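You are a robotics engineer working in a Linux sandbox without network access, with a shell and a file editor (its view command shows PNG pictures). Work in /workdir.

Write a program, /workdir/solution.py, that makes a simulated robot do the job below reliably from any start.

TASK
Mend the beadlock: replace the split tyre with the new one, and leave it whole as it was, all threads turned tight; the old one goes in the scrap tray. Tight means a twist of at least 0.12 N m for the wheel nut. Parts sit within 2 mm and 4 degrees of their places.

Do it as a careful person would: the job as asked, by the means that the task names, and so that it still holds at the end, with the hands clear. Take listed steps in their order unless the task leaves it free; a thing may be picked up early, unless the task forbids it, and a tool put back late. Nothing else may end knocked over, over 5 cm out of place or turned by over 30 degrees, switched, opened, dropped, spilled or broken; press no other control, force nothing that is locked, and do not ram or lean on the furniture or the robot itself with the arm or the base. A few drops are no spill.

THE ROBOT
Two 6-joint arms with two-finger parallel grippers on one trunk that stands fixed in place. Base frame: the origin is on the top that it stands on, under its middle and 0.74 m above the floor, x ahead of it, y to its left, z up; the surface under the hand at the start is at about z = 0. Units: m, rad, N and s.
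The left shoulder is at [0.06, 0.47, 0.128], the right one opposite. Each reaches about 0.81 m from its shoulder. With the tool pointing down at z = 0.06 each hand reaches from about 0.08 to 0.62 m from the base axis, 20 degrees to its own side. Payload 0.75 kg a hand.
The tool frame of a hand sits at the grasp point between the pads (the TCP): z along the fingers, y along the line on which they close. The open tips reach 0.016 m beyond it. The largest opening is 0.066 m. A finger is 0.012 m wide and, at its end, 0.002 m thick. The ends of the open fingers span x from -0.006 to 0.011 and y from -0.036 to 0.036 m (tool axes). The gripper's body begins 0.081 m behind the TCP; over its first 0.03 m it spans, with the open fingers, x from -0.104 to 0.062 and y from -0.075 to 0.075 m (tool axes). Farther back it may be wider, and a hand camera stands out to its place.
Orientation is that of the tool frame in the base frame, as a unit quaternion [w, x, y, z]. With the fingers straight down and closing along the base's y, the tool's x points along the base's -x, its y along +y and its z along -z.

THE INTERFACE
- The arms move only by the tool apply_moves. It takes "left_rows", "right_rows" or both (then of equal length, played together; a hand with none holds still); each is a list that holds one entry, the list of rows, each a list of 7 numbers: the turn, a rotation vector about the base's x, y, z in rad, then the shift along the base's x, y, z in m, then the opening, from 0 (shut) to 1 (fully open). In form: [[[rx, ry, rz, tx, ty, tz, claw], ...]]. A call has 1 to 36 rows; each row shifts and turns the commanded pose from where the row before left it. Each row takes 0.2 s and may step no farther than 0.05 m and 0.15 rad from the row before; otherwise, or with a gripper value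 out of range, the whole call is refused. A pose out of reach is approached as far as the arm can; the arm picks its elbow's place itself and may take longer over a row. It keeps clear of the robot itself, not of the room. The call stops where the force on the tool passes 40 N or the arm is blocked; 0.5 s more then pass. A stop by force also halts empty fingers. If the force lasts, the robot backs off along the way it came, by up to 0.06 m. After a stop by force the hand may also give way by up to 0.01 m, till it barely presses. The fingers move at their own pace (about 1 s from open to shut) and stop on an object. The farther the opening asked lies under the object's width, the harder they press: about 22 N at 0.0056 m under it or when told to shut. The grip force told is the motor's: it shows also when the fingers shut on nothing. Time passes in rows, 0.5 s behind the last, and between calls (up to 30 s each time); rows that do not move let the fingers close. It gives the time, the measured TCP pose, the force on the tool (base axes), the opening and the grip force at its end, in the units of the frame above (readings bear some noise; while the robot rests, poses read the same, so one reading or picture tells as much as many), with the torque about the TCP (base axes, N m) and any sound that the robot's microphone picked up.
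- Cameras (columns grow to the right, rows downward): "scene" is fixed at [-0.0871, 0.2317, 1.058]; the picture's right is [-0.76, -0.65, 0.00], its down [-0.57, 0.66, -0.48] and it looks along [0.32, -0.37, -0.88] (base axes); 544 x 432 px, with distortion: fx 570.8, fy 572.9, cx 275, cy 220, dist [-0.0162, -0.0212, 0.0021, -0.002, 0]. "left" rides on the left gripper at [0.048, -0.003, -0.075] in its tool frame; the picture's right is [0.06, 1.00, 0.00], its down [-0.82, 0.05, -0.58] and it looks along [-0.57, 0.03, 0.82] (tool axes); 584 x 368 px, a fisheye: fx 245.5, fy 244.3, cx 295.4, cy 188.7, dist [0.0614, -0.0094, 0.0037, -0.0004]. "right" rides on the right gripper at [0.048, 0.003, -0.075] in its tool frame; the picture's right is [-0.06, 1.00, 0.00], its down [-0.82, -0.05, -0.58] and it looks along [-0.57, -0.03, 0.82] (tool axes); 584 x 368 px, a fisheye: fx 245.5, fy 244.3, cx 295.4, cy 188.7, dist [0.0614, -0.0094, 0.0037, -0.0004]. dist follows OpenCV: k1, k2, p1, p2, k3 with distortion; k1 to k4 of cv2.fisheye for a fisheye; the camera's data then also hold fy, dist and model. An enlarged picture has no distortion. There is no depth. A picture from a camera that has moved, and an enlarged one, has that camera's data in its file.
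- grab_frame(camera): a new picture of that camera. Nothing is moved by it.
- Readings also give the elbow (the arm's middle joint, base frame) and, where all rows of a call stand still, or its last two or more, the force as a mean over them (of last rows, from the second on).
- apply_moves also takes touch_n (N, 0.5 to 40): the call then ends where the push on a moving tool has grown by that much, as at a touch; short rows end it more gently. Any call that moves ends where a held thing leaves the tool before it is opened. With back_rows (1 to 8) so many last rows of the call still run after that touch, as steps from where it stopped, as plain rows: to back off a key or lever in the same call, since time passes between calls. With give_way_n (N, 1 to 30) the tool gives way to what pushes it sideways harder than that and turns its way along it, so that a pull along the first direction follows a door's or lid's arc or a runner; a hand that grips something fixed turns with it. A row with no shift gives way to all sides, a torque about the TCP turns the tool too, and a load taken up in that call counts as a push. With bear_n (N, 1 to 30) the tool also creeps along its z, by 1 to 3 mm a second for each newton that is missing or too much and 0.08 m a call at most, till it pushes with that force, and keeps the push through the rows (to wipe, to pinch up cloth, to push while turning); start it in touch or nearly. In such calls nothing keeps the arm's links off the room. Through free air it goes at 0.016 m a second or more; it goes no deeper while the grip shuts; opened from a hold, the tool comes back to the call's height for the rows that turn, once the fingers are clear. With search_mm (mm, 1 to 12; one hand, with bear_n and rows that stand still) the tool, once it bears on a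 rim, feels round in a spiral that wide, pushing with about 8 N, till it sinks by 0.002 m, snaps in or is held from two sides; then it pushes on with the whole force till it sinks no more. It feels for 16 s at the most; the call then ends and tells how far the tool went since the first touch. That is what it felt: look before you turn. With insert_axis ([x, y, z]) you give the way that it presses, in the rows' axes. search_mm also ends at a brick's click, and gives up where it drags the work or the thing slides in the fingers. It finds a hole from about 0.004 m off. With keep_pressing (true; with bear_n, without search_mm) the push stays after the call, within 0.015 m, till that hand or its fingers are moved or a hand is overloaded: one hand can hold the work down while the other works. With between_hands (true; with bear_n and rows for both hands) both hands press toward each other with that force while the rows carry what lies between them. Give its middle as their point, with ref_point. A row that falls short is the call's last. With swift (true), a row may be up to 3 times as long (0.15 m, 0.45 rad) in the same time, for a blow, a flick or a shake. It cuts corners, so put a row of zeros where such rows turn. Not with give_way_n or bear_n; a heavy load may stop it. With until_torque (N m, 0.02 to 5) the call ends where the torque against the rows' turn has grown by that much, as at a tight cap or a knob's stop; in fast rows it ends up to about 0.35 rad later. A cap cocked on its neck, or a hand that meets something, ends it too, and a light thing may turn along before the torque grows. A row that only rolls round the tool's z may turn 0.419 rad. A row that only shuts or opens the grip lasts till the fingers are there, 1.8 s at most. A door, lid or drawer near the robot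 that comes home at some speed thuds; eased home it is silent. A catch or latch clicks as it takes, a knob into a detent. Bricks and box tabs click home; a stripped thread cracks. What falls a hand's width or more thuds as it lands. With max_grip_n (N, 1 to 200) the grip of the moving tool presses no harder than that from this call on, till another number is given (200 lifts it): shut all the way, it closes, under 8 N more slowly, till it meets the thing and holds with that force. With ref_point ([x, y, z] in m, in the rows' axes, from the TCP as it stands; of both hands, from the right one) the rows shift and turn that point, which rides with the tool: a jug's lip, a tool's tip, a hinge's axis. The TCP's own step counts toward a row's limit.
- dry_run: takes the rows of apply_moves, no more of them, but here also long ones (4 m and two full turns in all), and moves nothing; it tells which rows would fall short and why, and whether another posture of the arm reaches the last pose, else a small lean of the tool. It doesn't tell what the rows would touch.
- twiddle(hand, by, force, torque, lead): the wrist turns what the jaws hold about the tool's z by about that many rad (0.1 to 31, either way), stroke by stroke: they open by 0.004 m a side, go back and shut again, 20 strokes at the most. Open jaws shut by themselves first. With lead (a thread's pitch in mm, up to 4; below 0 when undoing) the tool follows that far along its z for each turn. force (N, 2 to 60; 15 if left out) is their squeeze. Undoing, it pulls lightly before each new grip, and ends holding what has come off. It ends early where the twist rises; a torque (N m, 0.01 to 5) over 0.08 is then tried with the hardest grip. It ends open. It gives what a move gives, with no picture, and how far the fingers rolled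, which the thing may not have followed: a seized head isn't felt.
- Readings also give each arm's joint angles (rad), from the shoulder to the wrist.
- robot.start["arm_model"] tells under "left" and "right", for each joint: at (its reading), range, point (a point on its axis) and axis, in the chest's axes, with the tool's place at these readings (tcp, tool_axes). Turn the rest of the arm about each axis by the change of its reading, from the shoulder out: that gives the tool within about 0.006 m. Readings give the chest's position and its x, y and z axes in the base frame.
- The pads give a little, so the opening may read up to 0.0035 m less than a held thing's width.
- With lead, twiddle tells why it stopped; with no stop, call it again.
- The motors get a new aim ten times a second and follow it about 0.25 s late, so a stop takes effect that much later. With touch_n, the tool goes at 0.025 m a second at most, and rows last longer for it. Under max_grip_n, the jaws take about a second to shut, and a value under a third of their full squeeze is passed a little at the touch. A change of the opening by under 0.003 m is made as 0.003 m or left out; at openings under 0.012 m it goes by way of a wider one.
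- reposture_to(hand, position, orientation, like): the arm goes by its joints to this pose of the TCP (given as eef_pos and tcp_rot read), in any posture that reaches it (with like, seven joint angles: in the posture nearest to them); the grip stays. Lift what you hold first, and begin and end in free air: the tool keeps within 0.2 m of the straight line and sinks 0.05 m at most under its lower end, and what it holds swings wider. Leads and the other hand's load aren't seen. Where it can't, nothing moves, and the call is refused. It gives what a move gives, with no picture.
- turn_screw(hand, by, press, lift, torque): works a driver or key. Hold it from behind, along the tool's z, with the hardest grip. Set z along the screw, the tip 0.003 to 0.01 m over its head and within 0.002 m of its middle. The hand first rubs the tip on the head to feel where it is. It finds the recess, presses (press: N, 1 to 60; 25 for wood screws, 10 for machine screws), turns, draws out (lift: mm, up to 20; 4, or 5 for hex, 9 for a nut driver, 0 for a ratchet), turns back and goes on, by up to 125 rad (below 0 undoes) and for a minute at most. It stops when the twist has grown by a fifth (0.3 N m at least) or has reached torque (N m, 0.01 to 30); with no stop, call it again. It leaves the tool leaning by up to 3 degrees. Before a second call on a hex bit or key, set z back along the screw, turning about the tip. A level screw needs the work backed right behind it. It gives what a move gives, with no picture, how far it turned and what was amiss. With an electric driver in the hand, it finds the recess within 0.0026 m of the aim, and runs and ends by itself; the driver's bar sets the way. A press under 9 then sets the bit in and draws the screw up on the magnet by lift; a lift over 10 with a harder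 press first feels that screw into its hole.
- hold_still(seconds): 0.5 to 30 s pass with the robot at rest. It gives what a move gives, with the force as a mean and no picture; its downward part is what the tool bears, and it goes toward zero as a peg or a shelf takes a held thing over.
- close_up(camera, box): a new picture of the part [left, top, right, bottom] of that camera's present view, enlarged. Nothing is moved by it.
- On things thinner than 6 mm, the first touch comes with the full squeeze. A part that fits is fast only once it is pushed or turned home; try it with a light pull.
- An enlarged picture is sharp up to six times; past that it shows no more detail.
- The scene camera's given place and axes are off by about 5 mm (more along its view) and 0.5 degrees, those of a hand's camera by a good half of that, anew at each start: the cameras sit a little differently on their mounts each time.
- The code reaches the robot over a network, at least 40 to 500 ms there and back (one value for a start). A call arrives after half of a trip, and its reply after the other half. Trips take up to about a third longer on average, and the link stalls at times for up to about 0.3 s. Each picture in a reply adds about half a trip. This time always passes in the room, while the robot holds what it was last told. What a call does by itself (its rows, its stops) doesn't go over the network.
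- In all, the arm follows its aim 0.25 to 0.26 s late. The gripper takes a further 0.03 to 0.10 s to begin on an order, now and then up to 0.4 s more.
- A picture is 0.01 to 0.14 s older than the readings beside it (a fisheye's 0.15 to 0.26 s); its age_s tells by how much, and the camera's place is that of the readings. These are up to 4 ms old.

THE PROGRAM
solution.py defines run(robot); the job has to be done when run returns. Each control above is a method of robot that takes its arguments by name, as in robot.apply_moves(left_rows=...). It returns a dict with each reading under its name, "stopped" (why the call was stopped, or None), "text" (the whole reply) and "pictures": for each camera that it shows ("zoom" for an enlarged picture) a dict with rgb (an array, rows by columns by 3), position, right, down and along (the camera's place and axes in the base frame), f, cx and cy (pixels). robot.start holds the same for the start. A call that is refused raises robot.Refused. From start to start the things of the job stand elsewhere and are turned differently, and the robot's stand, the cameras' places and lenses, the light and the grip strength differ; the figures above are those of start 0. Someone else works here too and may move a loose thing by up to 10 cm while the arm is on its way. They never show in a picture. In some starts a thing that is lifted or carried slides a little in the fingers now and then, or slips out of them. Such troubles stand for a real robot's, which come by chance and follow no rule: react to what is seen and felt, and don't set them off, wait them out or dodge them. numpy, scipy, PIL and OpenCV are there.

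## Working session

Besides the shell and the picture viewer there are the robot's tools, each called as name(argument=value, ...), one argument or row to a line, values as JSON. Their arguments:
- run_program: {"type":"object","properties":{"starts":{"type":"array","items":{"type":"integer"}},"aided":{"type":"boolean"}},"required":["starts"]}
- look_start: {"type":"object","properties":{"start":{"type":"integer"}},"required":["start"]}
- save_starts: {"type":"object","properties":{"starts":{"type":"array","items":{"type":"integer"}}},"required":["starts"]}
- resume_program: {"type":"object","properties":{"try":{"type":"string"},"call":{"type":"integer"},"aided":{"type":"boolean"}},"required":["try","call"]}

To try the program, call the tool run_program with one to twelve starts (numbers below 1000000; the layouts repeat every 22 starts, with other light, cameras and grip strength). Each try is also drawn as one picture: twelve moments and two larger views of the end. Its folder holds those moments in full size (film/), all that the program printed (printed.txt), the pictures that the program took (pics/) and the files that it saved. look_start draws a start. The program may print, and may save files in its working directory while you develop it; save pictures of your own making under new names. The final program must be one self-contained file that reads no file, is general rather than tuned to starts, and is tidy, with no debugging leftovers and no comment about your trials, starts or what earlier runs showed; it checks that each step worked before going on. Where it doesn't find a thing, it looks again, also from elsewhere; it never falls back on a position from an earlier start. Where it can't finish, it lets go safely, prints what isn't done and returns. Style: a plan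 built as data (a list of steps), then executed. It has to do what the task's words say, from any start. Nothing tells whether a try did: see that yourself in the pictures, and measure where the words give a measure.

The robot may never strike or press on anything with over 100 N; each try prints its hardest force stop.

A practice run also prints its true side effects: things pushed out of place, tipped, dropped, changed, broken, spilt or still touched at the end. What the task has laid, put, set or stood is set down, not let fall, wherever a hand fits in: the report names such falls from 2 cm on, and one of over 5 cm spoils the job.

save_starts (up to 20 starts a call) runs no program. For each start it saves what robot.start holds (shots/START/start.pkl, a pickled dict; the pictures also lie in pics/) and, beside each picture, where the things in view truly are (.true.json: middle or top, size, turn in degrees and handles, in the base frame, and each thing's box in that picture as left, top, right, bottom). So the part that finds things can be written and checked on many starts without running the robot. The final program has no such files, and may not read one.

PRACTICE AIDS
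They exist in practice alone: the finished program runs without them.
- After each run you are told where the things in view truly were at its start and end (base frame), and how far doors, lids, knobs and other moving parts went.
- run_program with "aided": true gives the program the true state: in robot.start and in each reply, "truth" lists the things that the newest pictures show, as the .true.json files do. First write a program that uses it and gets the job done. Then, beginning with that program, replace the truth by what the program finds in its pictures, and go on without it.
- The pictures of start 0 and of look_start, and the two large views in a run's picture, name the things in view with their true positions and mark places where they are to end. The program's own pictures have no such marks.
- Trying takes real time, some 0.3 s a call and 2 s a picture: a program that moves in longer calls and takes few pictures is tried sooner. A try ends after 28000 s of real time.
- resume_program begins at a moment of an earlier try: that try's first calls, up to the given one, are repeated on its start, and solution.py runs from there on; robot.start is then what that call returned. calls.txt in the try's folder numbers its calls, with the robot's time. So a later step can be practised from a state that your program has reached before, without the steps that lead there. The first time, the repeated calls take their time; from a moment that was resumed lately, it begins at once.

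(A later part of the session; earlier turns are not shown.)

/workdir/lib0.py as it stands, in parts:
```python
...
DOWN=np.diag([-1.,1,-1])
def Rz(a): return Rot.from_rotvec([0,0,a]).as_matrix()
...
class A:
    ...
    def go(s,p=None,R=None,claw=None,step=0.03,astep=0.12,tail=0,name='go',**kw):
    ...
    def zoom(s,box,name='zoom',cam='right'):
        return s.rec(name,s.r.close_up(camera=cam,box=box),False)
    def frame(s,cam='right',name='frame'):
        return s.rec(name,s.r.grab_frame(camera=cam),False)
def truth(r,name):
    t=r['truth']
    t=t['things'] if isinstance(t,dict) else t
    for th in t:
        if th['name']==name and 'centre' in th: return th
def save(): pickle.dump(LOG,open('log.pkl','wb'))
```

run_program(
  starts=[0],
  aided=true,
)

```text
start 0: the program ran to its end; ended at 30 s after 29 calls; force stops 0; side effects: none; picture: runs/004_start0/film.png
truly, at the start (base frame, m): new tyre middle [0.179, -0.24, 0.013], turned -150.0 degrees; bead ring middle [0.347, -0.15, 0.069], turned -90.0 degrees; spoked wheel face middle [0.347, -0.15, 0.08], turned -90.0 degrees; wheel nut middle [0.347, -0.15, 0.094], turned -90.0 degrees; split tyre middle [0.347, -0.15, 0.052], turned -90.0 degrees; scrap tray top [0.226, -0.016, 0.004], turned -92.0 degrees; white plug middle [0.339, 0.429, 0.005], turned -90.0 degrees; blue plug middle [0.339, 0.371, 0.006], turned -90.0 degrees; blue lead middle [0.242, 0.345, 0.003]; blue plug middle [0.339, 0.319, 0.006], turned -90.0 degrees; wiring chart middle [0.606, 0.48, 0.133], turned -90.0 degrees; red plug middle [0.339, 0.261, 0.006], turned -90.0 degrees; red lead middle [0.242, 0.235, 0.003]; red plug middle [0.339, 0.209, 0.006], turned -90.0 degrees; wheel leaflet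 middle [0.602, -0.112, 0.133], turned -92.0 degrees; scrap tray middle [0.226, -0.016, 0.015], turned -92.0 degrees
truly, at the end (base frame, m): new tyre middle [0.179, -0.24, 0.013], turned -150.0 degrees; bead ring middle [0.347, -0.15, 0.069], turned -90.0 degrees; spoked wheel face middle [0.347, -0.15, 0.08], turned -90.0 degrees; wheel nut middle [0.347, -0.15, 0.094], turned -90.0 degrees; split tyre middle [0.347, -0.15, 0.052], turned -90.0 degrees; scrap tray top [0.226, -0.016, 0.004], turned -92.0 degrees; scrap tray middle [0.226, -0.016, 0.015], turned -92.0 degrees; wheel leaflet middle [0.602, -0.112, 0.133], turned -92.0 degrees; white plug middle [0.339, 0.429, 0.005], turned -90.0 degrees; blue plug middle [0.339, 0.371, 0.006], turned -90.0 degrees; blue lead middle [0.242, 0.345, 0.003]; blue plug middle [0.339, 0.319, 0.006], turned -90.0 degrees; red plug middle [0.339, 0.209, 0.006], turned -90.0 degrees; wiring chart middle [0.606, 0.48, 0.133], turned -90.0 degrees; red plug middle [0.339, 0.261, 0.006], turned -90.0 degrees; red lead middle [0.242, 0.235, 0.003]
 T [-0.14, 0.19, -0.03] w 0.066 0.1 None []
go 0.4s t 11.1 p [ 0.3478 -0.1516  0.1357] err [-1.2 -1.6  0.7] rerr [ 0.23 -0.23  0.11] F [0.9, 0.4, 2.8] T [-0.08, 0.14, -0.01] w 0.066 0.0 None []
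go 0.7s t 12.2 p [ 0.347  -0.1516  0.1349] err [-1.  -1.6 -0.1] rerr [ 0.11 -0.11  0.23] F [3.7, 2.9, 4.0] T [-0.12, 0.2, 0.02] w 0.066 0.0 None []
go 0.4s t 13.2 p [ 0.3465 -0.1515  0.1342] err [-0.5 -1.5 -0.8] rerr [ 0.11 -0.11  0.23] F [4.5, 3.9, 3.4] T [-0.19, 0.2, 0.01] w 0.066 0.0 None []
go 0.4s t 14.2 p [ 0.3461 -0.1514  0.1339] err [-0.9 -2.4 -1.1] rerr [ 0.   -0.11  0.23] F [1.0, 0.5, 3.5] T [-0.11, 0.12, 0.06] w 0.066 0.2 None []
go 0.4s t 15.2 p [ 0.3457 -0.151   0.1338] err [-1.3 -3.  -1.2] rerr [ 0.   -0.11  0.23] F [-1.3, -2.7, 0.9] T [-0.02, 0.06, 0.03] w 0.066 0.1 None []
go 0.4s t 16.2 p [ 0.3452 -0.1501  0.1339] err [-1.8 -3.1 -1.1] rerr [ 0.   -0.11  0.23] F [-6.1, -5.2, -1.9] T [0.05, 0.01, 0.04] w 0.066 0.1 None []
go 0.6s t 17.2 p [ 0.3443 -0.1495  0.1339] err [-2.7 -3.5 -1.1] rerr [ 0.   -0.11  0.23] F [-5.0, -6.5, -2.4] T [0.06, 0.03, 0.07] w 0.066 0.0 None []
go 0.4s t 18.3 p [ 0.3444 -0.1493  0.1339] err [-2.6 -2.3 -1.1] rerr [ 0.11 -0.11  0.23] F [-2.6, -5.7, 0.0] T [0.02, 0.02, 0.01] w 0.066 0.0 None []
go 0.5s t 19.4 p [ 0.3444 -0.1493  0.1339] err [-2.6 -1.3 -1.1] rerr [ 0.11 -0.11  0.23] F [-1.6, -1.5, 1.5] T [-0.01, 0.06, 0.01] w 0.066 0.0 None []
go 0.4s t 20.4 p [ 0.3443 -0.1494  0.1337] err [-2.7 -0.4 -1.3] rerr [ 0.   -0.11  0.23] F [1.1, 0.6, 2.6] T [-0.08, 0.12, 0.02] w 0.066 0.0 None []
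go 0.4s t 21.4 p [ 0.3443 -0.1494  0.1335] err [-2.7  0.6 -1.5] rerr [ 0.   -0.11  0.23] F [1.4, 3.2, 2.5] T [-0.14, 0.16, 0.01] w 0.066 0.0 None []
go 0.7s t 22.4 p [ 0.3444 -0.1496  0.1333] err [-2.6  0.4 -1.7] rerr [0.   0.   0.23] F [2.2, 2.1, 2.3] T [-0.14, 0.17, -0.01] w 0.066 0.0 None []
go 0.4s t 23.4 p [ 0.3443 -0.1497  0.1331] err [-2.7  0.3 -1.9] rerr [0.   0.   0.23] F [1.3, 1.4, 2.1] T [-0.09, 0.13, -0.03] w 0.066 0.0 None []
go 0.7s t 25.3 p [ 0.3443 -0.1499  0.1328] err [-2.7  0.1 -2.2] rerr [-0.11  0.    0.23] F [2.3, 2.2, 2.4] T [-0.09, 0.13, -0.02] w 0.0 15.6 None []
go 0.6s t 27.3 p [ 0.3443 -0.1502  0.1325] err [-2.7 -0.2 -2.5] rerr [-0.11  0.    0.23] F [1.0, 1.9, 2.1] T [-0.07, 0.16, -0.01] w 0.0329 0.2 None []
go 0.5s t 29.2 p [ 0.3443 -0.1504  0.1323] err [-2.7 -0.4 -2.7] rerr [-0.11  0.    0.23] F [0.4, 0.1, 0.2] T [0.08, 0.01, 0.01] w 0.066 0.1 None []
taken dict_keys(['stopped', 'text', 'taken', 'truth', 'pictures'])
```

```bash
cd /workdir; d=$(ls -d runs/* | tail -1); echo $d; cut -c1-900 $d/printed.txt; ls $d/pics
```

```text
runs/004_start0
[{'name': 'new tyre', 'centre': [0.179, -0.24, 0.013], 'size': [0.057, 0.057, 0.026], 'yaw': -150.0, 'tilt': 0, 'foot_top_z': [0.0, 0.026]}, {'name': 'bead ring', 'centre': [0.347, -0.15, 0.069], 'size': [0.052, 0.052, 0.008], 'yaw': -90.0, 'tilt': 0, 'foot_top_z': [0.065, 0.073]}, {'name': 'spoked wheel face', 'centre': [0.347, -0.15, 0.08], 'size': [0.049, 0.049, 0.014], 'yaw': -90.0, 'tilt': 0, 'foot_top_z': [0.073, 0.087]}, {'name': 'wheel nut', 'centre': [0.347, -0.15, 0.094], 'size': [0.028, 0.028, 0.015], 'yaw': -90.0, 'tilt': 0, 'foot_top_z': [0.087, 0.102]}, {'name': 'split tyre', 'centre': [0.347, -0.15, 0.052], 'size': [0.057, 0.057, 0.026], 'yaw': -90.0, 'tilt': 0, 'foot_top_z': [0.039, 0.065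]}, {'name': 'scrap tray', 'top': [0.226, -0.016, 0.004], 'size': [0.114, 0.094], 'yaw': -92.0}, {'name': 'white plug', 'centre': [0.339, 0.429, 0.005], 'size': [0.015, 0.01, 0.032], 'yaw
go 0.9s t 2.1 p [ 0.3431 -0.1552  0.199 ] err [-3.9 -5.2 -1. ] rerr [-0.23  0.23  0.34] F [-7.3, -10.1, -4.5] T [-0.16, 0.23, 0.01] w 0.066 0.0 None []
time: 2.1
left_eef_pos: [0.3006, 0.4699, 0.3259]
left_tcp_rot: [-0.004, -0.001, 1.0, 0.001]
left_force: [0.2, 0.6, -0.5]
left_ft_torque: [0.07, 0.06, 0.04]
left_gripper_width: 0.066
left_grip_force: 0.0
left_joint angles: [0.002, -0.335, 0.0, 1.585, -0.002, 1.901, 0.002]
left_elbow: [0.0171, 0.47, 0.431]
right_eef_pos: [0.3431, -0.1552, 0.199]
right_tcp_rot: [-0.002, -0.003, 1.0, -0.002]
right_force: [-7.3, -10.1, -4.5]
right_ft_torque: [-0.16, 0.23, 0.01]
right_gripper_width: 0.066
right_grip_force: 0.0
right_joint angles: [0.838, 0.223, 0.0, 1.375, 0.0, 1.548, 0.833]
right_elbow: [0.1428, -0.377, 0.4071]
right joints allow a turn about the tool's z of: [2.094, -3.84]
chest position: [0.0, 0.0, 0.128]
chest axes: [[1.0, 0.0, 0.0], [0.0, 1.0, 0.0], [0.0, 0.0, 1.0]]
dict_keys(['stopped', 'text', 'time', 'left_eef_pos', 'left_tcp_rot', 'left_force', 'left_ft_torque', 'left_gripper_width', 'left_grip_force', 'left_joint angles', 'left_elbow', 'right_eef_pos', 'right_tcp_rot', 'right_force', 'right_ft_torque', 'right_gripper_width', 'right_grip_force', 'right_joint angles', 'right_elbow', "right joints allow a turn about the tool's z of", 'chest position', 'chest axes', 'truth', 'pictures'])
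go 0.7s t 4.0 p [ 0.3473 -0.1506  0.1396] err [ 0.3 -0.6  4.6] rerr [ 0.46 -0.57  0.23] F [1.5, 2.1, 4.8] T [-0.12, 0.21, -0.03] w 0.066 0.1 None []
go 0.4s t 5.9 p [ 0.3472 -0.1509  0.1384] err [-0.8 -0.9  3.4] rerr [ 0.34 -0.46  0.23] F [1.1, 1.9, 3.8] T [-0.17, 0.19, -0.01] w 0.066 0.0 None []
go 0.7s t 6.9 p [ 0.3472 -0.151   0.1381] err [-1.8 -1.   3.1] rerr [ 0.34 -0.46  0.23] F [0.5, 0.3, 1.9] T [-0.13, 0.12, 0.0] w 0.066 0.0 None []
go 0.5s t 7.9 p [ 0.3472 -0.1513  0.1368] err [-2.8 -1.3  1.8] rerr [ 0.34 -0.34  0.23] F [-3.4, -2.2, 2.4] T [-0.13, 0.17, -0.03] w 0.066 0.0 None []
go 0.6s t 9.0 p [ 0.3479 -0.1518  0.1359] err [-3.1 -1.8  0.9] rerr [ 0.23 -0.23  0.11] F [-3.6, -3.5, 0.8] T [-0.03, 0.14, -0.05] w 0.066 0.0 None []
go 0.5s t 10.1 p [ 0.348  -0.1518  0.1358] err [-2.  -1.8  0.8] rerr [ 0.23 -0.23  0.11] F [-1.5, -1.4, 2.3] T [-0.14, 0.19, -0.03] w 0.066 0.1 None []
go 0.4s t 11.1 p [ 0.3478 -0.1516  0.1357] err [-1.2 -1.6  0.7] rerr [ 0.23 -0.23  0.11] F [0.9, 0.4, 2.8] T [-0.08, 0.14, -0.01] w 0.066 0.0 None []
go 0.7s t 12.2 p [ 0.347  -0.1516  0.1349] err [-1.  -1.6 -0.1] rerr [ 0.11 -0.11  0.23] F [3.7, 2.9, 4.0] T [-0.12, 0.2, 0.02] w 0.066 0.0 None []
go 0.4s t 13.2 p [ 0.3465 -0.1515  0.1342] err [-0.5 -1.5 -0.8] rerr [ 0.11 -0.11  0.23] F [4.5, 3.9, 3.4] T [-0.19, 0.2, 0.01] w 0.066 0.0 None []
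go 0.4s t 14.2 p [ 0.3461 -0.1514  0.1339] err [-0.9 -2.4 -1.1] rerr [ 0.   -0.11  0.23] F [1.0, 0.5, 3.5] T [-0.11, 0.12, 0.06] w 0.066 0.2 None []
go 0.4s t 15.2 p [ 0.3457 -0.151   0.1338] err [-1.3 -3.  -1.2] rerr [ 0.   -0.11  0.23] F [-1.3, -2.7, 0.9] T [-0.02, 0.06, 0.03] w 0.066 0.1 None []
go 0.4s t 16.2 p [ 0.3452 -0.1501  0.1339] err [-1.8 -3.1 -1.1] rerr [ 0.   -0.11  0.23] F [-6.1, -5.2, -1.9] T [0.05, 0.01, 0.04] w 0.066 0.1 None []
go 0.6s t 17.2 p [ 0.3443 -0.1495  0.1339] err [-2.7 -3.5 -1.1] rerr [ 0.   -0.11  0.23] F [-5.0, -6.5, -2.4] T [0.06, 0.03, 0.07] w 0.066 0.0 None []
go 0.4s t 18.3 p [ 0.3444 -0.1493  0.1339] err [-2.6 -2.3 -1.1] rerr [ 0.11 -0.11  0.23] F [-2.6, -5.7, 0.0] T [0.02, 0.02, 0.01] w 0.066 0.0 None []
go 0.5s t 19.4 p [ 0.3444 -0.1493  0.1339] err [-2.6 -1.3 -1.1] rerr [ 0.11 -0.11  0.23] F [-1.6, -1.5, 1.5] T [-0.01, 0.06, 0.01] w 0.066 0.0 None []
go 0.4s t 20.4 p [ 0.3443 -0.1494  0.1337] err [-2.7 -0.4 -1.3] rerr [ 0.   -0.11  0.23] F [1.1, 0.6, 2.6] T [-0.08, 0.12, 0.02] w 0.066 0.0 None []
go 0.4s t 21.4 p [ 0.3443 -0.1494  0.1335] err [-2.7  0.6 -1.5] rerr [ 0.   -0.11  0.23] F [1.4, 3.2, 2.5] T [-0.14, 0.16, 0.01] w 0.066 0.0 None []
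go 0.7s t 22.4 p [ 0.3444 -0.1496  0.1333] err [-2.6  0.4 -1.7] rerr [0.   0.   0.23] F [2.2, 2.1, 2.3] T [-0.14, 0.17, -0.01] w 0.066 0.0 None []
go 0.4s t 23.4 p [ 0.3443 -0.1497  0.1331] err [-2.7  0.3 -1.9] rerr [0.   0.   0.23] F [1.3, 1.4, 2.1] T [-0.09, 0.13, -0.03] w 0.066 0.0 None []
go 0.7s t 25.3 p [ 0.3443 -0.1499  0.1328] err [-2.7  0.1 -2.2] rerr [-0.11  0.    0.23] F [2.3, 2.2, 2.4] T [-0.09, 0.13, -0.02] w 0.0 15.6 None []
go 0.6s t 27.3 p [ 0.3443 -0.1502  0.1325] err [-2.7 -0.2 -2.5] rerr [-0.11  0.    0.23] F [1.0, 1.9, 2.1] T [-0.07, 0.16, -0.01] w 0.0329 0.2 None []
go 0.5s t 29.2 p [ 0.3443 -0.1504  0.1323] err [-2.7 -0.4 -2.7] rerr [-0.11  0.    0.23] F [0.4, 0.1, 0.2] T [0.08, 0.01, 0.01] w 0.066 0.1 None []
taken dict_keys(['stopped', 'text', 'taken', 'truth', 'pictures'])
000_left.json
000_left.png
000_right.json
000_right.png
000_scene.json
000_scene.png
002_right.json
002_right.png
004_right.json
004_right.png
005_zoom.json
005_zoom.png
029_right.json
029_right.png
032_right.json
032_right.png
034_right.json
034_right.png
```

```bash
cd /workdir; cat > mont.py <<'EOF'
import sys
from PIL import Image, ImageDraw
out=sys.argv[1]; cols=int(sys.argv[2]); fs=sys.argv[3:]
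ims=[Image.open(f).convert('RGB') for f in fs]
w=max(i.width for i in ims); h=max(i.height for i in ims)
rows=(len(ims)+cols-1)//cols
W=Image.new('RGB',(w*cols,h*rows))
for k,(im,f) in enumerate(zip(ims,fs)):
    ImageDraw.Draw(im).text((4,4),f.split('/')[-1],fill=(0,255,0),font_size=16)
    W.paste(im,((k%cols)*w,(k//cols)*h))
if W.width>2000:
    W=W.resize((2000,int(W.height*2000/W.width)),Image.LANCZOS)
W.save(out)
EOF
d=runs/004_start0/pics; python3 mont.py tmp/a.png 3 $d/002_right.png $d/004_right.png $d/005_zoom.png $d/029_right.png $d/032_right.png $d/034_right.png; cat $d/005_zoom.json; cat $d/004_right.json
```

```text
{"position": [0.2989, -0.1488, 0.214], "right": [0.0551, 0.9985, 0.0083], "down": [0.8123, -0.0496, 0.581], "along": [0.5805, -0.0253, -0.8139], "f": 633.2, "cx": 293.1, "cy": 494.5, "age_s": 0.164}{"position": [0.299, -0.1487, 0.2141], "right": [0.0551, 0.9985, 0.0086], "down": [0.8122, -0.0498, 0.5812], "along": [0.5808, -0.025, -0.8137], "f": 245.5, "cx": 295.4, "cy": 188.7, "fy": 244.3, "dist": [0.0614, -0.0094, 0.0037, -0.0004], "model": "fisheye", "age_s": 0.16}
```

View /workdir/tmp/a.png

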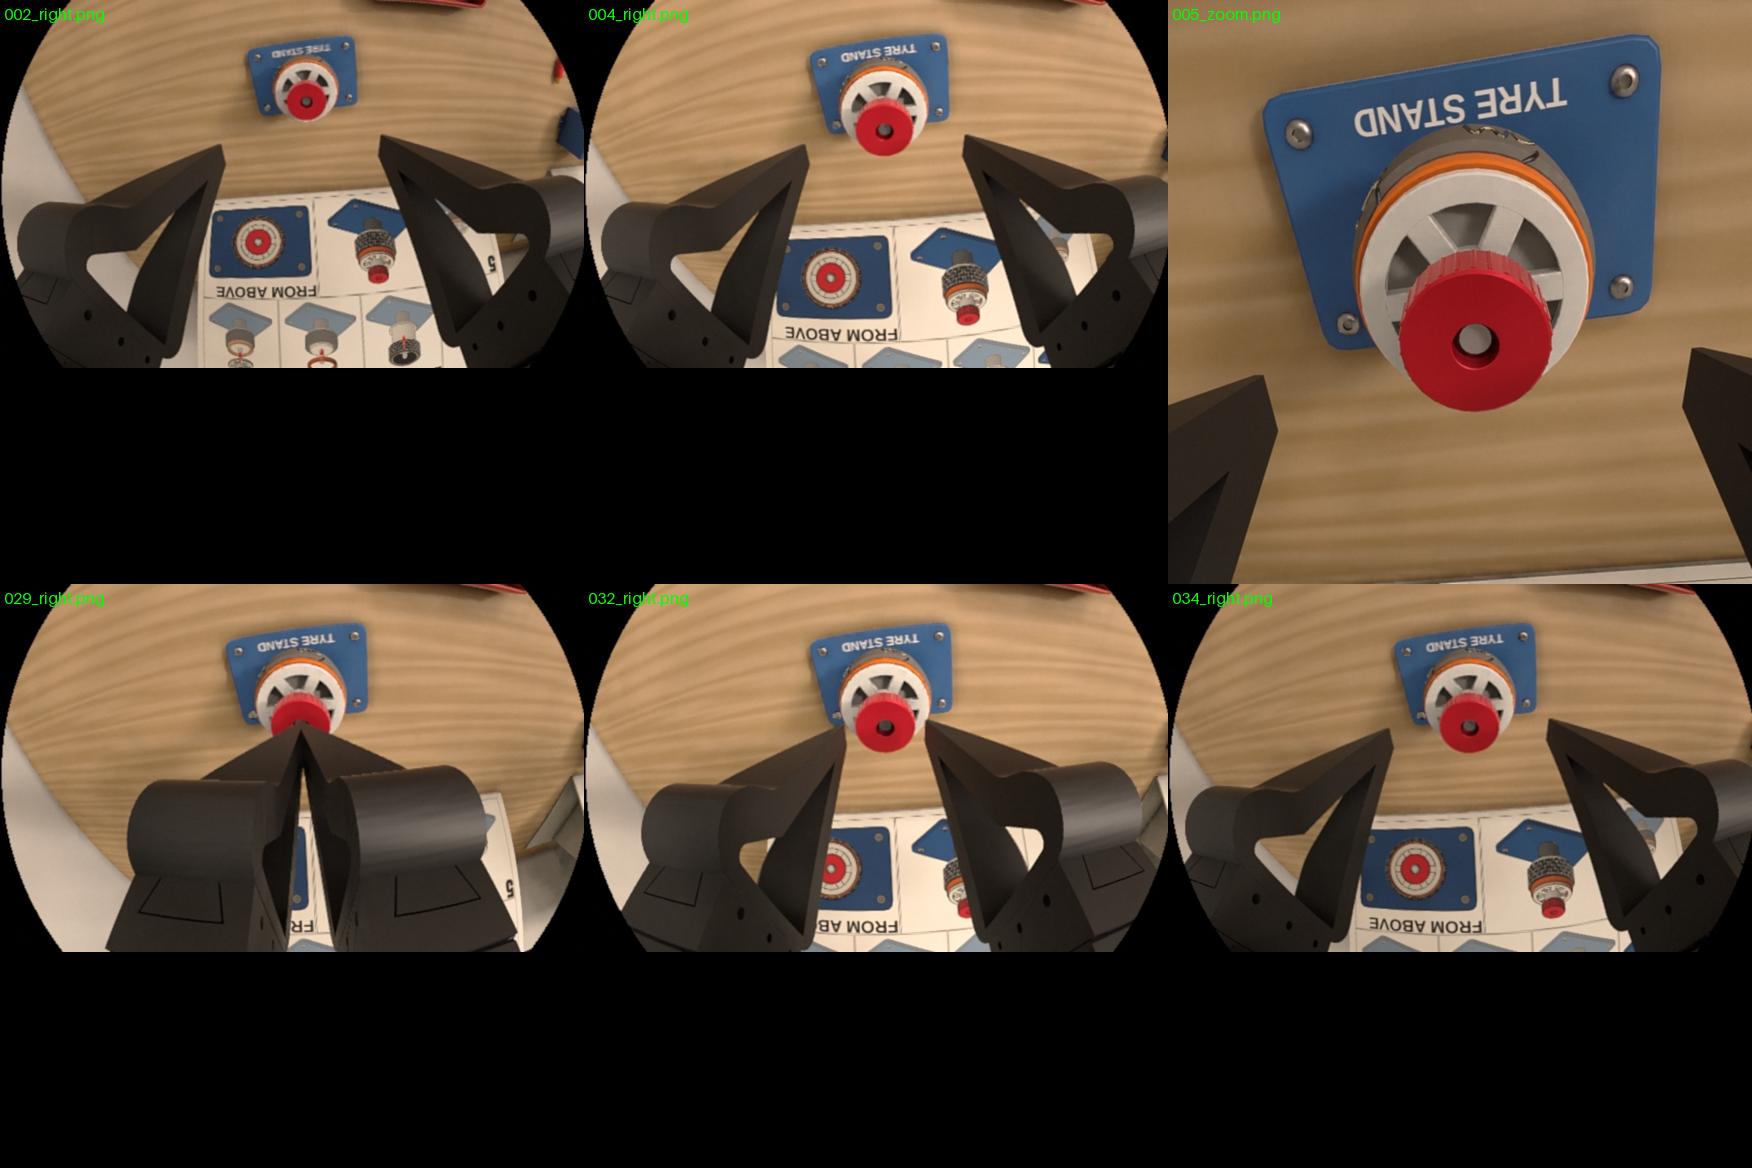

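```bash
cd /workdir; cat >> lib0.py <<'EOF'
def cam_R(p): return np.array([p['right'],p['down'],p['along']]).T
def project(p,X):
    X=np.atleast_2d(X); c=(X-np.array(p['position']))@cam_R(p)
    return project_c(p,c)
def project_c(p,c):
    m=p.get('model'); fy=p.get('fy',p['f'])
    if m=='fisheye':
        r=np.hypot(c[:,0],c[:,1])+1e-12; th=np.arctan2(r,c[:,2]); k=p['dist']
        d=th*(1+k[0]*th**2+k[1]*th**4+k[2]*th**6+k[3]*th**8); x=c[:,0]*d/r; y=c[:,1]*d/r
    else:
        x=c[:,0]/c[:,2]; y=c[:,1]/c[:,2]
        if m=='radial':
            k1,k2,p1,p2,k3=p['dist']; r2=x*x+y*y; g=1+k1*r2+k2*r2**2+k3*r2**3
            x,y=x*g+2*p1*x*y+p2*(r2+2*x*x), y*g+p1*(r2+2*y*y)+2*p2*x*y
    return np.stack([p['f']*x+p['cx'],fy*y+p['cy']],1)
EOF
cat > exp.py <<'EOF'
def run(robot):
    a=A(robot)
    c=np.array(truth(robot.start,'wheel nut')['centre'])
    sc=robot.start['pictures']['scene']
    u,v=project(sc,[c[0],c[1],0.04])[0]
    a.zoom([int(u-45),int(v-36),int(u+45),int(v+36)],'scenezoom',cam='scene')
    def look(name,half=95):
        f=a.frame(name=name)['pictures']['right']
        u,v=project(f,[c[0],c[1],0.04])[0]
        u=np.clip(u,half,584-half); v=np.clip(v,half,368-half)
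        a.zoom([int(u-half),int(v-half),int(u+half),int(v+half)],name+'z')
    P=np.array([c[0],c[1],0.135])
    a.go(P+[0,0,0.08],DOWN); look('high',75)
    a.go(P); look('low')
    for d in ([0.02,0,0],[-0.02,0,0],[0,0.02,0],[0,-0.02,0],[0,0,0.02]):
        a.go(P+d); a.go(P); look('back')
    for yaw in (0.8,1.5,-0.8,-1.5,0):
        a.go(P,Rz(yaw)@DOWN); look('yaw')
    for d in ([-0.08,0,0],[0,0.1,0],[0,-0.1,0]):
        a.go(P+d+[0,0,0.03]); look('side')
    a.go(P+[-0.07,0,0.02],Rot.from_rotvec([0,-0.5,0]).as_matrix()@DOWN); look('tilt')
    save()
EOF
cat lib0.py exp.py > solution.py
```

```text
(no output)
```

run_program(
  starts=[0,5,13,20],
  aided=true,
)

```text
start 0: the program ran to its end; ended at 52 s after 54 calls; force stops 0; side effects: none; picture: runs/005_start0/film.png
truly, at the start (base frame, m): new tyre middle [0.179, -0.24, 0.013], turned -150.0 degrees; bead ring middle [0.347, -0.15, 0.069], turned -90.0 degrees; spoked wheel face middle [0.347, -0.15, 0.08], turned -90.0 degrees; wheel nut middle [0.347, -0.15, 0.094], turned -90.0 degrees; split tyre middle [0.347, -0.15, 0.052], turned -90.0 degrees; scrap tray top [0.226, -0.016, 0.004], turned -92.0 degrees; white plug middle [0.339, 0.429, 0.005], turned -90.0 degrees; blue plug middle [0.339, 0.371, 0.006], turned -90.0 degrees; blue lead middle [0.242, 0.345, 0.003]; blue plug middle [0.339, 0.319, 0.006], turned -90.0 degrees; wiring chart middle [0.606, 0.48, 0.133], turned -90.0 degrees; red plug middle [0.339, 0.261, 0.006], turned -90.0 degrees; red lead middle [0.242, 0.235, 0.003]; red plug middle [0.339, 0.209, 0.006], turned -90.0 degrees; wheel leaflet middle [0.602, -0.112, 0.133], turned -92.0 degrees; scrap tray middle [0.226, -0.016, 0.015],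 turned -92.0 degrees
truly, at the end (base frame, m): new tyre middle [0.179, -0.24, 0.013], turned -150.0 degrees; bead ring middle [0.347, -0.15, 0.069], turned -90.0 degrees; spoked wheel face middle [0.347, -0.15, 0.08], turned -90.0 degrees; wheel nut middle [0.347, -0.15, 0.094], turned -90.0 degrees; split tyre middle [0.347, -0.15, 0.052], turned -90.0 degrees; scrap tray top [0.226, -0.016, 0.004], turned -92.0 degrees; scrap tray middle [0.226, -0.016, 0.015], turned -92.0 degrees; white plug middle [0.339, 0.429, 0.005], turned -90.0 degrees; wheel leaflet middle [0.602, -0.112, 0.133], turned -92.0 degrees; blue plug middle [0.339, 0.371, 0.006], turned -90.0 degrees; blue lead middle [0.242, 0.345, 0.003]; blue plug middle [0.339, 0.319, 0.006], turned -90.0 degrees; wiring chart middle [0.606, 0.48, 0.133], turned -90.0 degrees; red plug middle [0.339, 0.261, 0.006], turned -90.0 degrees; red plug middle [0.339, 0.209, 0.006], turned -90.0 degrees; red lead middle [0.242, 0.235, 0.003]
-1.15  0.92  0.11] F [8.7, 10.7, 1.7] T [-0.12, 0.19, 0.05] w 0.066 0.0 None []
go 0.7s t 11.3 p [ 0.3426 -0.1529  0.1337] err [-4.4 -2.9 -1.3] rerr [ 0.11 -0.23 -0.11] F [-7.8, -8.9, -3.5] T [0.24, -0.12, -0.07] w 0.066 0.0 None []
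go 0.5s t 13.2 p [ 0.3447 -0.1348  0.1336] err [-2.3 -4.8 -1.4] rerr [ 0.23 -0.23  0.23] F [-8.3, -9.4, -3.8] T [0.21, -0.08, 0.01] w 0.066 0.0 None []
go 0.4s t 14.2 p [ 0.3454 -0.1493  0.1227] err [ -1.6   0.7 -12.3] rerr [-1.26  1.03 -0.11] F [8.8, 10.8, 1.0] T [-0.13, 0.2, -0.01] w 0.066 0.1 None []
go 0.5s t 16.2 p [ 0.3454 -0.1692  0.1234] err [ -1.6   0.8 -11.6] rerr [-1.03  0.92 -0.11] F [9.3, 9.1, 1.4] T [-0.12, 0.19, 0.0] w 0.066 0.1 None []
go 0.7s t 17.1 p [ 0.3444 -0.1543  0.1337] err [-2.6 -4.3 -1.3] rerr [ 0.11 -0.23  0.23] F [-7.8, -8.3, -2.8] T [0.19, -0.15, 0.01] w 0.066 0.0 None []
go 0.6s t 19.2 p [ 0.3452 -0.1527  0.1484] err [-1.8 -2.7 -6.6] rerr [-0.34  0.23  0.11] F [-7.1, -6.4, -4.4] T [0.18, -0.12, 0.02] w 0.066 0.1 None []
go 0.4s t 20.2 p [ 0.3468 -0.1507  0.1389] err [-0.2 -0.7  3.9] rerr [ 0.46 -0.46  0.23] F [1.4, 1.5, 3.9] T [-0.13, 0.18, -0.01] w 0.066 0.1 None []
go 1.2s t 23.4 p [ 0.345  -0.1503  0.1364] err [-2.  -0.3  1.4] rerr [ 0.66 -0.09 -0.45] F [-2.3, -2.9, 1.2] T [0.04, -0.05, 0.01] w 0.066 0.1 None []
go 1.0s t 26.4 p [ 0.3438 -0.1526  0.1344] err [-3.2 -2.6 -0.6] rerr [ 0.2   0.97 -0.24] F [-7.9, -8.8, -3.0] T [0.23, -0.12, 0.0] w 0.066 0.0 None []
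go 2.4s t 32.2 p [ 0.3443 -0.1525  0.1331] err [-2.7 -2.5 -1.9] rerr [-0.71 -0.2   0.19] F [-3.4, -5.2, -1.5] T [0.1, 0.0, 0.0] w 0.066 0.0 None []
go 1.0s t 35.3 p [ 0.3439 -0.1533  0.1343] err [-3.1 -3.3 -0.7] rerr [-1.3  -0.05  0.24] F [-7.1, -9.6, -2.8] T [0.07, -0.01, 0.02] w 0.066 0.2 None []
go 1.7s t 39.6 p [ 0.345  -0.1509  0.1327] err [-2.  -0.9 -2.3] rerr [-0.34  0.   -0.34] F [1.3, 3.5, 2.1] T [-0.12, 0.02, 0.0] w 0.066 0.1 None []
go 0.8s t 42.0 p [ 0.268  -0.15    0.1548] err [  1.    0.  -10.2] rerr [-0.8   0.34 -0.11] F [6.8, 9.4, 1.4] T [0.21, -0.14, 0.03] w 0.066 0.1 None []
go 1.0s t 44.7 p [ 0.3429 -0.0536  0.162 ] err [-4.1 -3.6 -3. ] rerr [-0.23 -0.11 -0.34] F [-10.0, -12.4, -5.1] T [0.16, -0.09, -0.04] w 0.066 0.0 None []
go 1.0s t 47.9 p [ 0.3462 -0.2487  0.1554] err [-0.8  1.3 -9.6] rerr [-0.8   0.8  -0.11] F [8.7, 7.2, 1.7] T [-0.19, 0.14, -0.01] w 0.066 0.0 None []
go 0.8s t 50.8 p [ 0.2755 -0.152   0.1597] err [-1.5 -2.   4.7] rerr [ 0.53 -0.17 -0.22] F [-0.7, 0.0, 2.7] T [-0.07, 0.1, -0.06] w 0.066 0.1 None []

start 5: the program ran to its end; ended at 35 s after 54 calls; force stops 0; side effects: none; picture: runs/005_start5/film.png
truly, at the start (base frame, m): new tyre middle [0.315, -0.347, 0.013], turned 38.0 degrees; bead ring middle [0.247, -0.2, 0.069], turned -90.0 degrees; spoked wheel face middle [0.247, -0.2, 0.08], turned -90.0 degrees; wheel nut middle [0.247, -0.2, 0.094], turned -90.0 degrees; split tyre middle [0.247, -0.2, 0.052], turned -90.0 degrees; scrap tray top [0.311, -0.06, 0.004], turned -119.0 degrees; wiring chart middle [0.506, 0.43, 0.133], turned -90.0 degrees; wheel leaflet middle [0.513, -0.249, 0.133], turned -88.0 degrees; white plug middle [0.239, 0.379, 0.005], turned -90.0 degrees; blue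 plug middle [0.239, 0.321, 0.006], turned -90.0 degrees; blue plug middle [0.239, 0.269, 0.006], turned -90.0 degrees; red plug middle [0.239, 0.211, 0.006], turned -90.0 degrees; blue lead middle [0.142, 0.295, 0.003]; scrap tray middle [0.311, -0.06, 0.015], turned -119.0 degrees
truly, at the end (base frame, m): new tyre middle [0.315, -0.347, 0.013], turned 38.0 degrees; bead ring middle [0.247, -0.2, 0.069], turned -90.0 degrees; spoked wheel face middle [0.247, -0.2, 0.08], turned -90.0 degrees; wheel nut middle [0.247, -0.2, 0.094], turned -90.0 degrees; split tyre middle [0.247, -0.2, 0.052], turned -90.0 degrees; scrap tray top [0.311, -0.06, 0.004], turned -119.0 degrees; wiring chart middle [0.506, 0.43, 0.133], turned -90.0 degrees; scrap tray middle [0.311, -0.06, 0.015], turned -119.0 degrees; wheel leaflet middle [0.513, -0.249, 0.133], turned -88.0 degrees; white plug middle [0.239, 0.379, 0.005], turned -90.0 degrees; blue plug middle [0.239, 0.321, 0.006], turned -90.0 degrees; blue plug middle [0.239, 0.269, 0.006], turned -90.0 degrees; red plug middle [0.239, 0.159, 0.006], turned -90.0 degrees; red plug middle [0.239, 0.211, 0.006], turned -90.0 degrees; red lead middle [0.142, 0.185, 0.003]; blue lead middle [0.142, 0.295, 0.003]
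0.7 -5. ] rerr [-1.03  0.46  0.  ] F [5.5, 7.3, 2.3] T [-0.25, 0.14, 0.03] w 0.066 0.0 None []
go 0.4s t 7.1 p [ 0.2432 -0.2037  0.1346] err [-3.8 -3.7 -0.4] rerr [-0.34  0.    0.  ] F [-5.0, -6.7, -3.2] T [0.12, -0.02, -0.06] w 0.066 0.0 None []
go 0.4s t 8.1 p [ 0.2452 -0.185   0.1334] err [-1.8 -5.  -1.6] rerr [-0.23 -0.11  0.  ] F [-4.1, -6.9, -3.0] T [0.24, -0.11, 0.03] w 0.066 0.0 None []
go 0.4s t 8.9 p [ 0.2465 -0.1998  0.1283] err [-0.5  0.2 -6.7] rerr [-1.26  0.57 -0.11] F [5.8, 8.6, 2.5] T [-0.18, 0.21, -0.03] w 0.066 0.2 None []
go 0.5s t 9.9 p [ 0.2465 -0.2203  0.1293] err [-0.5 -0.3 -5.7] rerr [-1.15  0.57 -0.11] F [5.9, 6.7, 1.5] T [-0.21, 0.2, -0.04] w 0.066 0.1 None []
go 0.3s t 10.7 p [ 0.2453 -0.2055  0.1324] err [-1.7 -5.5 -2.6] rerr [-0.34  0.    0.  ] F [-4.1, -6.0, -2.9] T [0.13, -0.07, -0.03] w 0.066 0.1 None []
go 0.5s t 11.7 p [ 0.2453 -0.2032  0.1463] err [-1.7 -3.2 -8.7] rerr [-1.15  0.46  0.  ] F [-1.6, -2.0, -5.4] T [0.24, -0.11, 0.02] w 0.066 0.0 None []
go 0.5s t 12.5 p [ 0.2471 -0.2007  0.1384] err [ 0.1 -0.7  3.4] rerr [ 0.11 -0.34  0.  ] F [1.0, 1.4, 4.5] T [-0.2, 0.18, -0.01] w 0.066 0.0 None []
go 1.2s t 14.7 p [ 0.2457 -0.2006  0.1359] err [-1.3 -0.6  0.9] rerr [ 0.26 -0.02 -0.19] F [0.0, 0.4, 3.5] T [-0.22, 0.08, -0.03] w 0.066 0.0 None []
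go 1.1s t 16.7 p [ 0.2449 -0.2009  0.135 ] err [-2.1 -0.9  0. ] rerr [ 0.26  0.56 -0.4 ] F [0.0, 0.4, 1.6] T [-0.13, 0.03, -0.01] w 0.066 0.1 None []
go 2.1s t 21.6 p [ 0.2453 -0.203   0.1348] err [-1.7 -3.  -0.2] rerr [-0.81 -0.15 -0.06] F [-3.2, -5.9, -2.7] T [0.24, -0.09, 0.01] w 0.066 0.1 None []
go 0.9s t 23.6 p [ 0.2445 -0.2028  0.1345] err [-2.5 -2.8 -0.5] rerr [-1.3  -0.05  0.24] F [-2.6, -5.1, -0.8] T [-0.01, 0.09, -0.03] w 0.066 0.0 None []
go 1.4s t 27.0 p [ 0.2462 -0.2004  0.1334] err [-0.8 -0.4 -1.6] rerr [-0.23 -0.23 -0.46] F [2.2, 4.9, 3.7] T [-0.23, 0.11, 0.0] w 0.066 0.1 None []
go 0.5s t 28.4 p [ 0.1688 -0.1986  0.1624] err [ 1.8  1.4 -2.6] rerr [-0.46 -0.11 -0.11] F [4.2, 8.7, 0.9] T [0.24, -0.09, 0.0] w 0.066 0.0 None []
go 0.8s t 30.2 p [ 0.2445 -0.1027  0.1627] err [-2.5 -2.7 -2.3] rerr [-0.23 -0.23 -0.11] F [-5.0, -9.1, -4.4] T [0.24, -0.1, -0.02] w 0.066 0.1 None []
go 1.1s t 32.4 p [ 0.2486 -0.299   0.1617] err [ 1.6  1.  -3.3] rerr [-0.46  0.23  0.  ] F [5.1, 5.5, 1.7] T [0.05, -0.15, 0.0] w 0.066 0.1 None []
go 0.7s t 34.3 p [ 0.1775 -0.2052  0.1537] err [ 0.5 -5.2 -1.3] rerr [-0.17  0.16 -0.28] F [0.2, -7.5, -3.4] T [0.26, 0.04, 0.12] w 0.066 0.1 None []

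start 13: the program ran to its end; ended at 40 s after 54 calls; force stops 0; side effects: none; picture: runs/005_start13/film.png
truly, at the start (base frame, m): new tyre middle [0.333, -0.334, 0.013], turned -164.0 degrees; bead ring middle [0.347, -0.2, 0.069], turned -90.0 degrees; spoked wheel face middle [0.347, -0.2, 0.08], turned -90.0 degrees; wheel nut middle [0.347, -0.2, 0.094], turned -90.0 degrees; split tyre middle [0.347, -0.2, 0.052], turned -90.0 degrees; scrap tray top [0.339, -0.039, 0.004], turned -96.0 degrees; white plug middle [0.339, 0.379, 0.005], turned -90.0 degrees; blue plug middle [0.339, 0.321, 0.006], turned -90.0 degrees; blue lead middle [0.242, 0.295, 0.003]; blue plug middle [0.339, 0.269, 0.006], turned -90.0 degrees; wiring chart middle [0.606, 0.43, 0.133], turned -90.0 degrees; red plug middle [0.339, 0.211, 0.006], turned -90.0 degrees; red lead middle [0.242, 0.185, 0.003]; red plug middle [0.339, 0.159, 0.006], turned -90.0 degrees
truly, at the end (base frame, m): new tyre middle [0.333, -0.334, 0.013], turned -164.0 degrees; bead ring middle [0.347, -0.2, 0.069], turned -90.0 degrees; spoked wheel face middle [0.347, -0.2, 0.08], turned -90.0 degrees; wheel nut middle [0.347, -0.2, 0.094], turned -90.0 degrees; split tyre middle [0.347, -0.2, 0.052], turned -90.0 degrees; scrap tray top [0.339, -0.039, 0.004], turned -96.0 degrees; scrap tray middle [0.339, -0.039, 0.015], turned -96.0 degrees; wheel leaflet middle [0.576, -0.163, 0.133], turned -78.0 degrees; white plug middle [0.339, 0.379, 0.005], turned -90.0 degrees; blue plug middle [0.339, 0.321, 0.006], turned -90.0 degrees; blue lead middle [0.242, 0.295, 0.003]; blue plug middle [0.339, 0.269, 0.006], turned -90.0 degrees; wiring chart middle [0.606, 0.43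, 0.133], turned -90.0 degrees; red plug middle [0.339, 0.159, 0.006], turned -90.0 degrees; red lead middle [0.242, 0.185, 0.003]; red plug middle [0.339, 0.211, 0.006], turned -90.0 degrees
  0.  ] F [7.1, 6.3, -0.4] T [-0.12, 0.16, 0.0] w 0.0659 0.1 None []
go 0.4s t 8.8 p [ 0.3407 -0.2026  0.1327] err [-6.3 -2.6 -2.3] rerr [-0.34 -0.11 -0.11] F [-6.8, -5.4, -2.0] T [0.18, -0.11, -0.05] w 0.0659 0.0 None []
go 0.4s t 10.1 p [ 0.3427 -0.1844  0.1331] err [-4.3 -4.4 -1.9] rerr [-0.46  0.    0.  ] F [-5.6, -7.1, -2.4] T [0.14, -0.11, 0.0] w 0.0659 0.0 None []
go 0.5s t 10.9 p [ 0.3435 -0.1996  0.1242] err [ -3.5   0.4 -10.8] rerr [-1.26  1.03 -0.11] F [8.2, 7.3, 0.7] T [-0.14, 0.22, -0.02] w 0.0659 0.1 None []
go 0.4s t 12.2 p [ 0.344  -0.2194  0.1248] err [ -3.    0.6 -10.2] rerr [-1.15  1.03 -0.11] F [6.5, 7.6, 1.0] T [-0.07, 0.17, -0.07] w 0.0659 0.0 None []
go 0.5s t 13.0 p [ 0.3437 -0.2046  0.1328] err [-3.3 -4.6 -2.2] rerr [-0.34 -0.11  0.  ] F [-6.4, -7.0, -2.0] T [0.15, -0.15, 0.04] w 0.0659 0.0 None []
go 0.4s t 14.3 p [ 0.3436 -0.2037  0.1457] err [-3.4 -3.7 -9.3] rerr [-1.03  0.69  0.  ] F [-2.5, -2.1, -4.0] T [0.15, -0.11, 0.06] w 0.0659 0.1 None []
go 0.5s t 15.2 p [ 0.3451 -0.2013  0.1375] err [-1.9 -1.3  2.5] rerr [-0.11 -0.34  0.  ] F [0.3, 0.2, 4.0] T [-0.13, 0.19, 0.02] w 0.0659 0.1 None []
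go 1.0s t 17.6 p [ 0.3441 -0.2001  0.1353] err [-2.9 -0.1  0.3] rerr [ 0.26 -0.02 -0.19] F [-0.6, 0.2, 2.0] T [0.03, 0.07, 0.0] w 0.0659 0.0 None []
go 1.0s t 19.9 p [ 0.343  -0.2009  0.1339] err [-4.  -0.9 -1.1] rerr [0.11 0.73 0.08] F [-4.4, -3.6, -0.8] T [0.03, -0.04, -0.03] w 0.0659 0.1 None []
go 2.4s t 25.0 p [ 0.3434 -0.2028  0.1337] err [-3.6 -2.8 -1.3] rerr [-0.59  0.37  0.3 ] F [-6.3, -7.0, -2.2] T [0.15, -0.15, 0.04] w 0.0659 0.0 None []
go 1.1s t 27.3 p [ 0.3441 -0.2024  0.133 ] err [-2.9 -2.4 -2. ] rerr [-0.91  0.37  0.24] F [-4.5, -4.1, -0.1] T [-0.01, 0.06, -0.02] w 0.0659 0.1 None []
go 1.6s t 31.0 p [ 0.3448 -0.2001  0.1319] err [-2.2 -0.1 -3.1] rerr [-0.57  0.   -0.34] F [2.3, 2.9, 2.8] T [-0.16, 0.14, -0.01] w 0.0659 0.0 None []
go 0.7s t 32.7 p [ 0.2683 -0.1998  0.1576] err [ 1.3  0.2 -7.4] rerr [-0.8   0.34  0.11] F [6.2, 7.1, 0.4] T [0.12, -0.19, 0.05] w 0.0659 0.0 None []
go 0.8s t 34.8 p [ 0.3423 -0.1014  0.161 ] err [-4.7 -1.4 -4. ] rerr [-0.46  0.    0.  ] F [-6.7, -8.5, -2.6] T [0.14, -0.06, -0.04] w 0.0659 0.0 None []
go 0.9s t 37.3 p [ 0.345  -0.2988  0.1584] err [-2.   1.2 -6.6] rerr [-0.8   1.03  0.  ] F [7.1, 4.3, 1.6] T [-0.06, 0.15, -0.01] w 0.0659 0.0 None []
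go 0.8s t 39.4 p [ 0.2758 -0.2018  0.1555] err [-1.2 -1.8  0.5] rerr [-0.05  0.05 -0.25] F [1.1, 2.2, 4.2] T [-0.2, 0.1, -0.14] w 0.0659 0.1 None []

start 20: the program ran to its end; ended at 45 s after 54 calls; force stops 0; side effects: none; picture: runs/005_start20/film.png
truly, at the start (base frame, m): new tyre middle [0.151, -0.351, 0.013], turned -137.0 degrees; bead ring middle [0.197, -0.25, 0.069], turned -90.0 degrees; spoked wheel face middle [0.197, -0.25, 0.08], turned -90.0 degrees; wheel nut middle [0.197, -0.25, 0.094], turned -90.0 degrees; split tyre middle [0.197, -0.25, 0.052], turned -90.0 degrees; scrap tray top [0.133, -0.11, 0.004], turned -65.0 degrees; wiring chart middle [0.456, 0.38, 0.133], turned -90.0 degrees; wheel leaflet middle [0.442, -0.254, 0.133], turned -101.0 degrees; white plug middle [0.189, 0.329, 0.005], turned -90.0 degrees; blue plug middle [0.189, 0.271, 0.006], turned -90.0 degrees; scrap tray middle [0.133, -0.11, 0.015], turned -65.0 degrees; blue plug middle [0.189, 0.219, 0.006], turned -90.0 degrees
truly, at the end (base frame, m): new tyre middle [0.151, -0.351, 0.013], turned -137.0 degrees; bead ring middle [0.197, -0.25, 0.069], turned -90.0 degrees; spoked wheel face middle [0.197, -0.25, 0.08], turned -90.0 degrees; wheel nut middle [0.197, -0.25, 0.094], turned -90.0 degrees; split tyre middle [0.197, -0.25, 0.052], turned -90.0 degrees; scrap tray top [0.133, -0.11, 0.004], turned -65.0 degrees; scrap tray middle [0.133, -0.11, 0.015], turned -65.0 degrees; wiring chart middle [0.456, 0.38, 0.133], turned -90.0 degrees; wheel leaflet middle [0.442, -0.254, 0.133], turned -101.0 degrees; white plug middle [0.189, 0.329, 0.005], turned -90.0 degrees; red plug middle [0.189, 0.109, 0.006], turned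 -90.0 degrees; blue plug middle [0.189, 0.271, 0.006], turned -90.0 degrees; red lead middle [0.092, 0.135, 0.003]; blue plug middle [0.189, 0.219, 0.006], turned -90.0 degrees; red plug middle [0.189, 0.161, 0.006], turned -90.0 degrees
-2.8] rerr [-0.34 -0.11 -0.11] F [5.0, 6.8, 0.8] T [0.23, -0.11, 0.07] w 0.066 0.0 None []
go 0.4s t 9.4 p [ 0.192  -0.2541  0.1329] err [-5.  -4.1 -2.1] rerr [-0.23 -0.11  0.11] F [-3.3, -6.0, -2.5] T [-0.05, 0.06, -0.03] w 0.066 0.1 None []
go 0.6s t 11.1 p [ 0.1943 -0.2346  0.1344] err [-2.7 -4.6 -0.6] rerr [-0.23 -0.11 -0.11] F [-3.7, -6.5, -2.1] T [0.02, 0.0, 0.03] w 0.066 0.0 None []
go 0.7s t 12.0 p [ 0.1971 -0.2478  0.1333] err [ 0.1  2.2 -1.7] rerr [-0.34  0.    0.  ] F [3.7, 7.4, -0.1] T [0.25, -0.16, -0.01] w 0.066 0.0 None []
go 0.6s t 13.6 p [ 0.1981 -0.2681  0.1343] err [ 1.1  1.9 -0.7] rerr [-0.23 -0.11  0.  ] F [4.9, 6.2, 1.2] T [0.2, -0.17, -0.02] w 0.066 0.0 None []
go 0.4s t 14.5 p [ 0.1952 -0.2565  0.1339] err [-1.8 -6.5 -1.1] rerr [-0.34  0.    0.  ] F [-2.8, -6.5, -1.6] T [-0.22, 0.13, 0.06] w 0.066 0.0 None []
go 0.6s t 16.1 p [ 0.1972 -0.2534  0.1494] err [ 0.2 -3.4 -5.6] rerr [-0.92  0.34  0.  ] F [-0.2, -0.7, -5.7] T [0.19, -0.18, 0.0] w 0.066 0.0 None []
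go 0.8s t 17.1 p [ 0.1978 -0.2513  0.1385] err [ 0.8 -1.3  3.5] rerr [ 0.34 -0.46  0.  ] F [0.7, 1.0, 4.8] T [-0.23, 0.13, 0.07] w 0.066 0.0 None []
go 1.2s t 19.8 p [ 0.1958 -0.2504  0.1364] err [-1.2 -0.4  1.4] rerr [ 0.41 -0.08 -0.55] F [-0.9, -3.0, 0.1] T [0.22, -0.06, -0.01] w 0.066 0.0 None []
go 1.2s t 22.4 p [ 0.1953 -0.2509  0.1359] err [-1.7 -0.9  0.9] rerr [ 0.18  0.48 -0.24] F [-1.8, -2.5, 1.0] T [-0.03, -0.04, 0.03] w 0.066 0.1 None []
go 2.2s t 27.9 p [ 0.1959 -0.2514  0.1357] err [-1.1 -1.4  0.7] rerr [-0.33 -0.48  0.55] F [-2.6, -3.6, -0.4] T [0.15, -0.1, 0.01] w 0.066 0.1 None []
go 0.9s t 30.5 p [ 0.1953 -0.2521  0.1345] err [-1.7 -2.1 -0.5] rerr [-0.89 -0.11  0.4 ] F [-2.0, -2.7, -3.1] T [0.2, -0.18, 0.04] w 0.066 0.1 None []
go 1.5s t 34.5 p [ 0.1957 -0.2511  0.1348] err [-1.3 -1.1 -0.2] rerr [-0.57 -0.23 -0.34] F [1.8, 2.9, 0.8] T [-0.12, -0.02, 0.03] w 0.066 0.0 None []
go 0.7s t 36.5 p [ 0.1194 -0.2509  0.163 ] err [ 2.4 -0.9 -2. ] rerr [-0.8  -0.34 -0.23] F [0.7, 3.2, -2.4] T [0.26, -0.08, 0.01] w 0.066 0.0 None []
go 0.9s t 39.0 p [ 0.1944 -0.1531  0.1623] err [-2.6 -3.1 -2.7] rerr [-0.34 -0.34  0.  ] F [-4.0, -7.5, -3.8] T [0.22, -0.09, -0.02] w 0.066 0.0 None []
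go 1.2s t 41.8 p [ 0.1979 -0.3468  0.1653] err [0.9 3.2 0.3] rerr [-0.23 -0.34  0.11] F [4.5, 5.6, 1.8] T [0.17, -0.24, 0.01] w 0.066 0.0 None []
go 0.9s t 44.2 p [ 0.1275 -0.2533  0.1521] err [ 0.5 -3.3 -2.9] rerr [-0.08  0.05 -0.14] F [2.2, -5.7, -3.9] T [0.19, 0.15, 0.15] w 0.066 0.1 None []
```

```bash
cd /workdir; ls runs; d=$(ls -d runs/* | tail -1); python3 mont.py tmp/a.png 5 $d/pics/*zoom.png
```

```text
003_start0
004_start0
005_start0
005_start13
005_start20
005_start5
```

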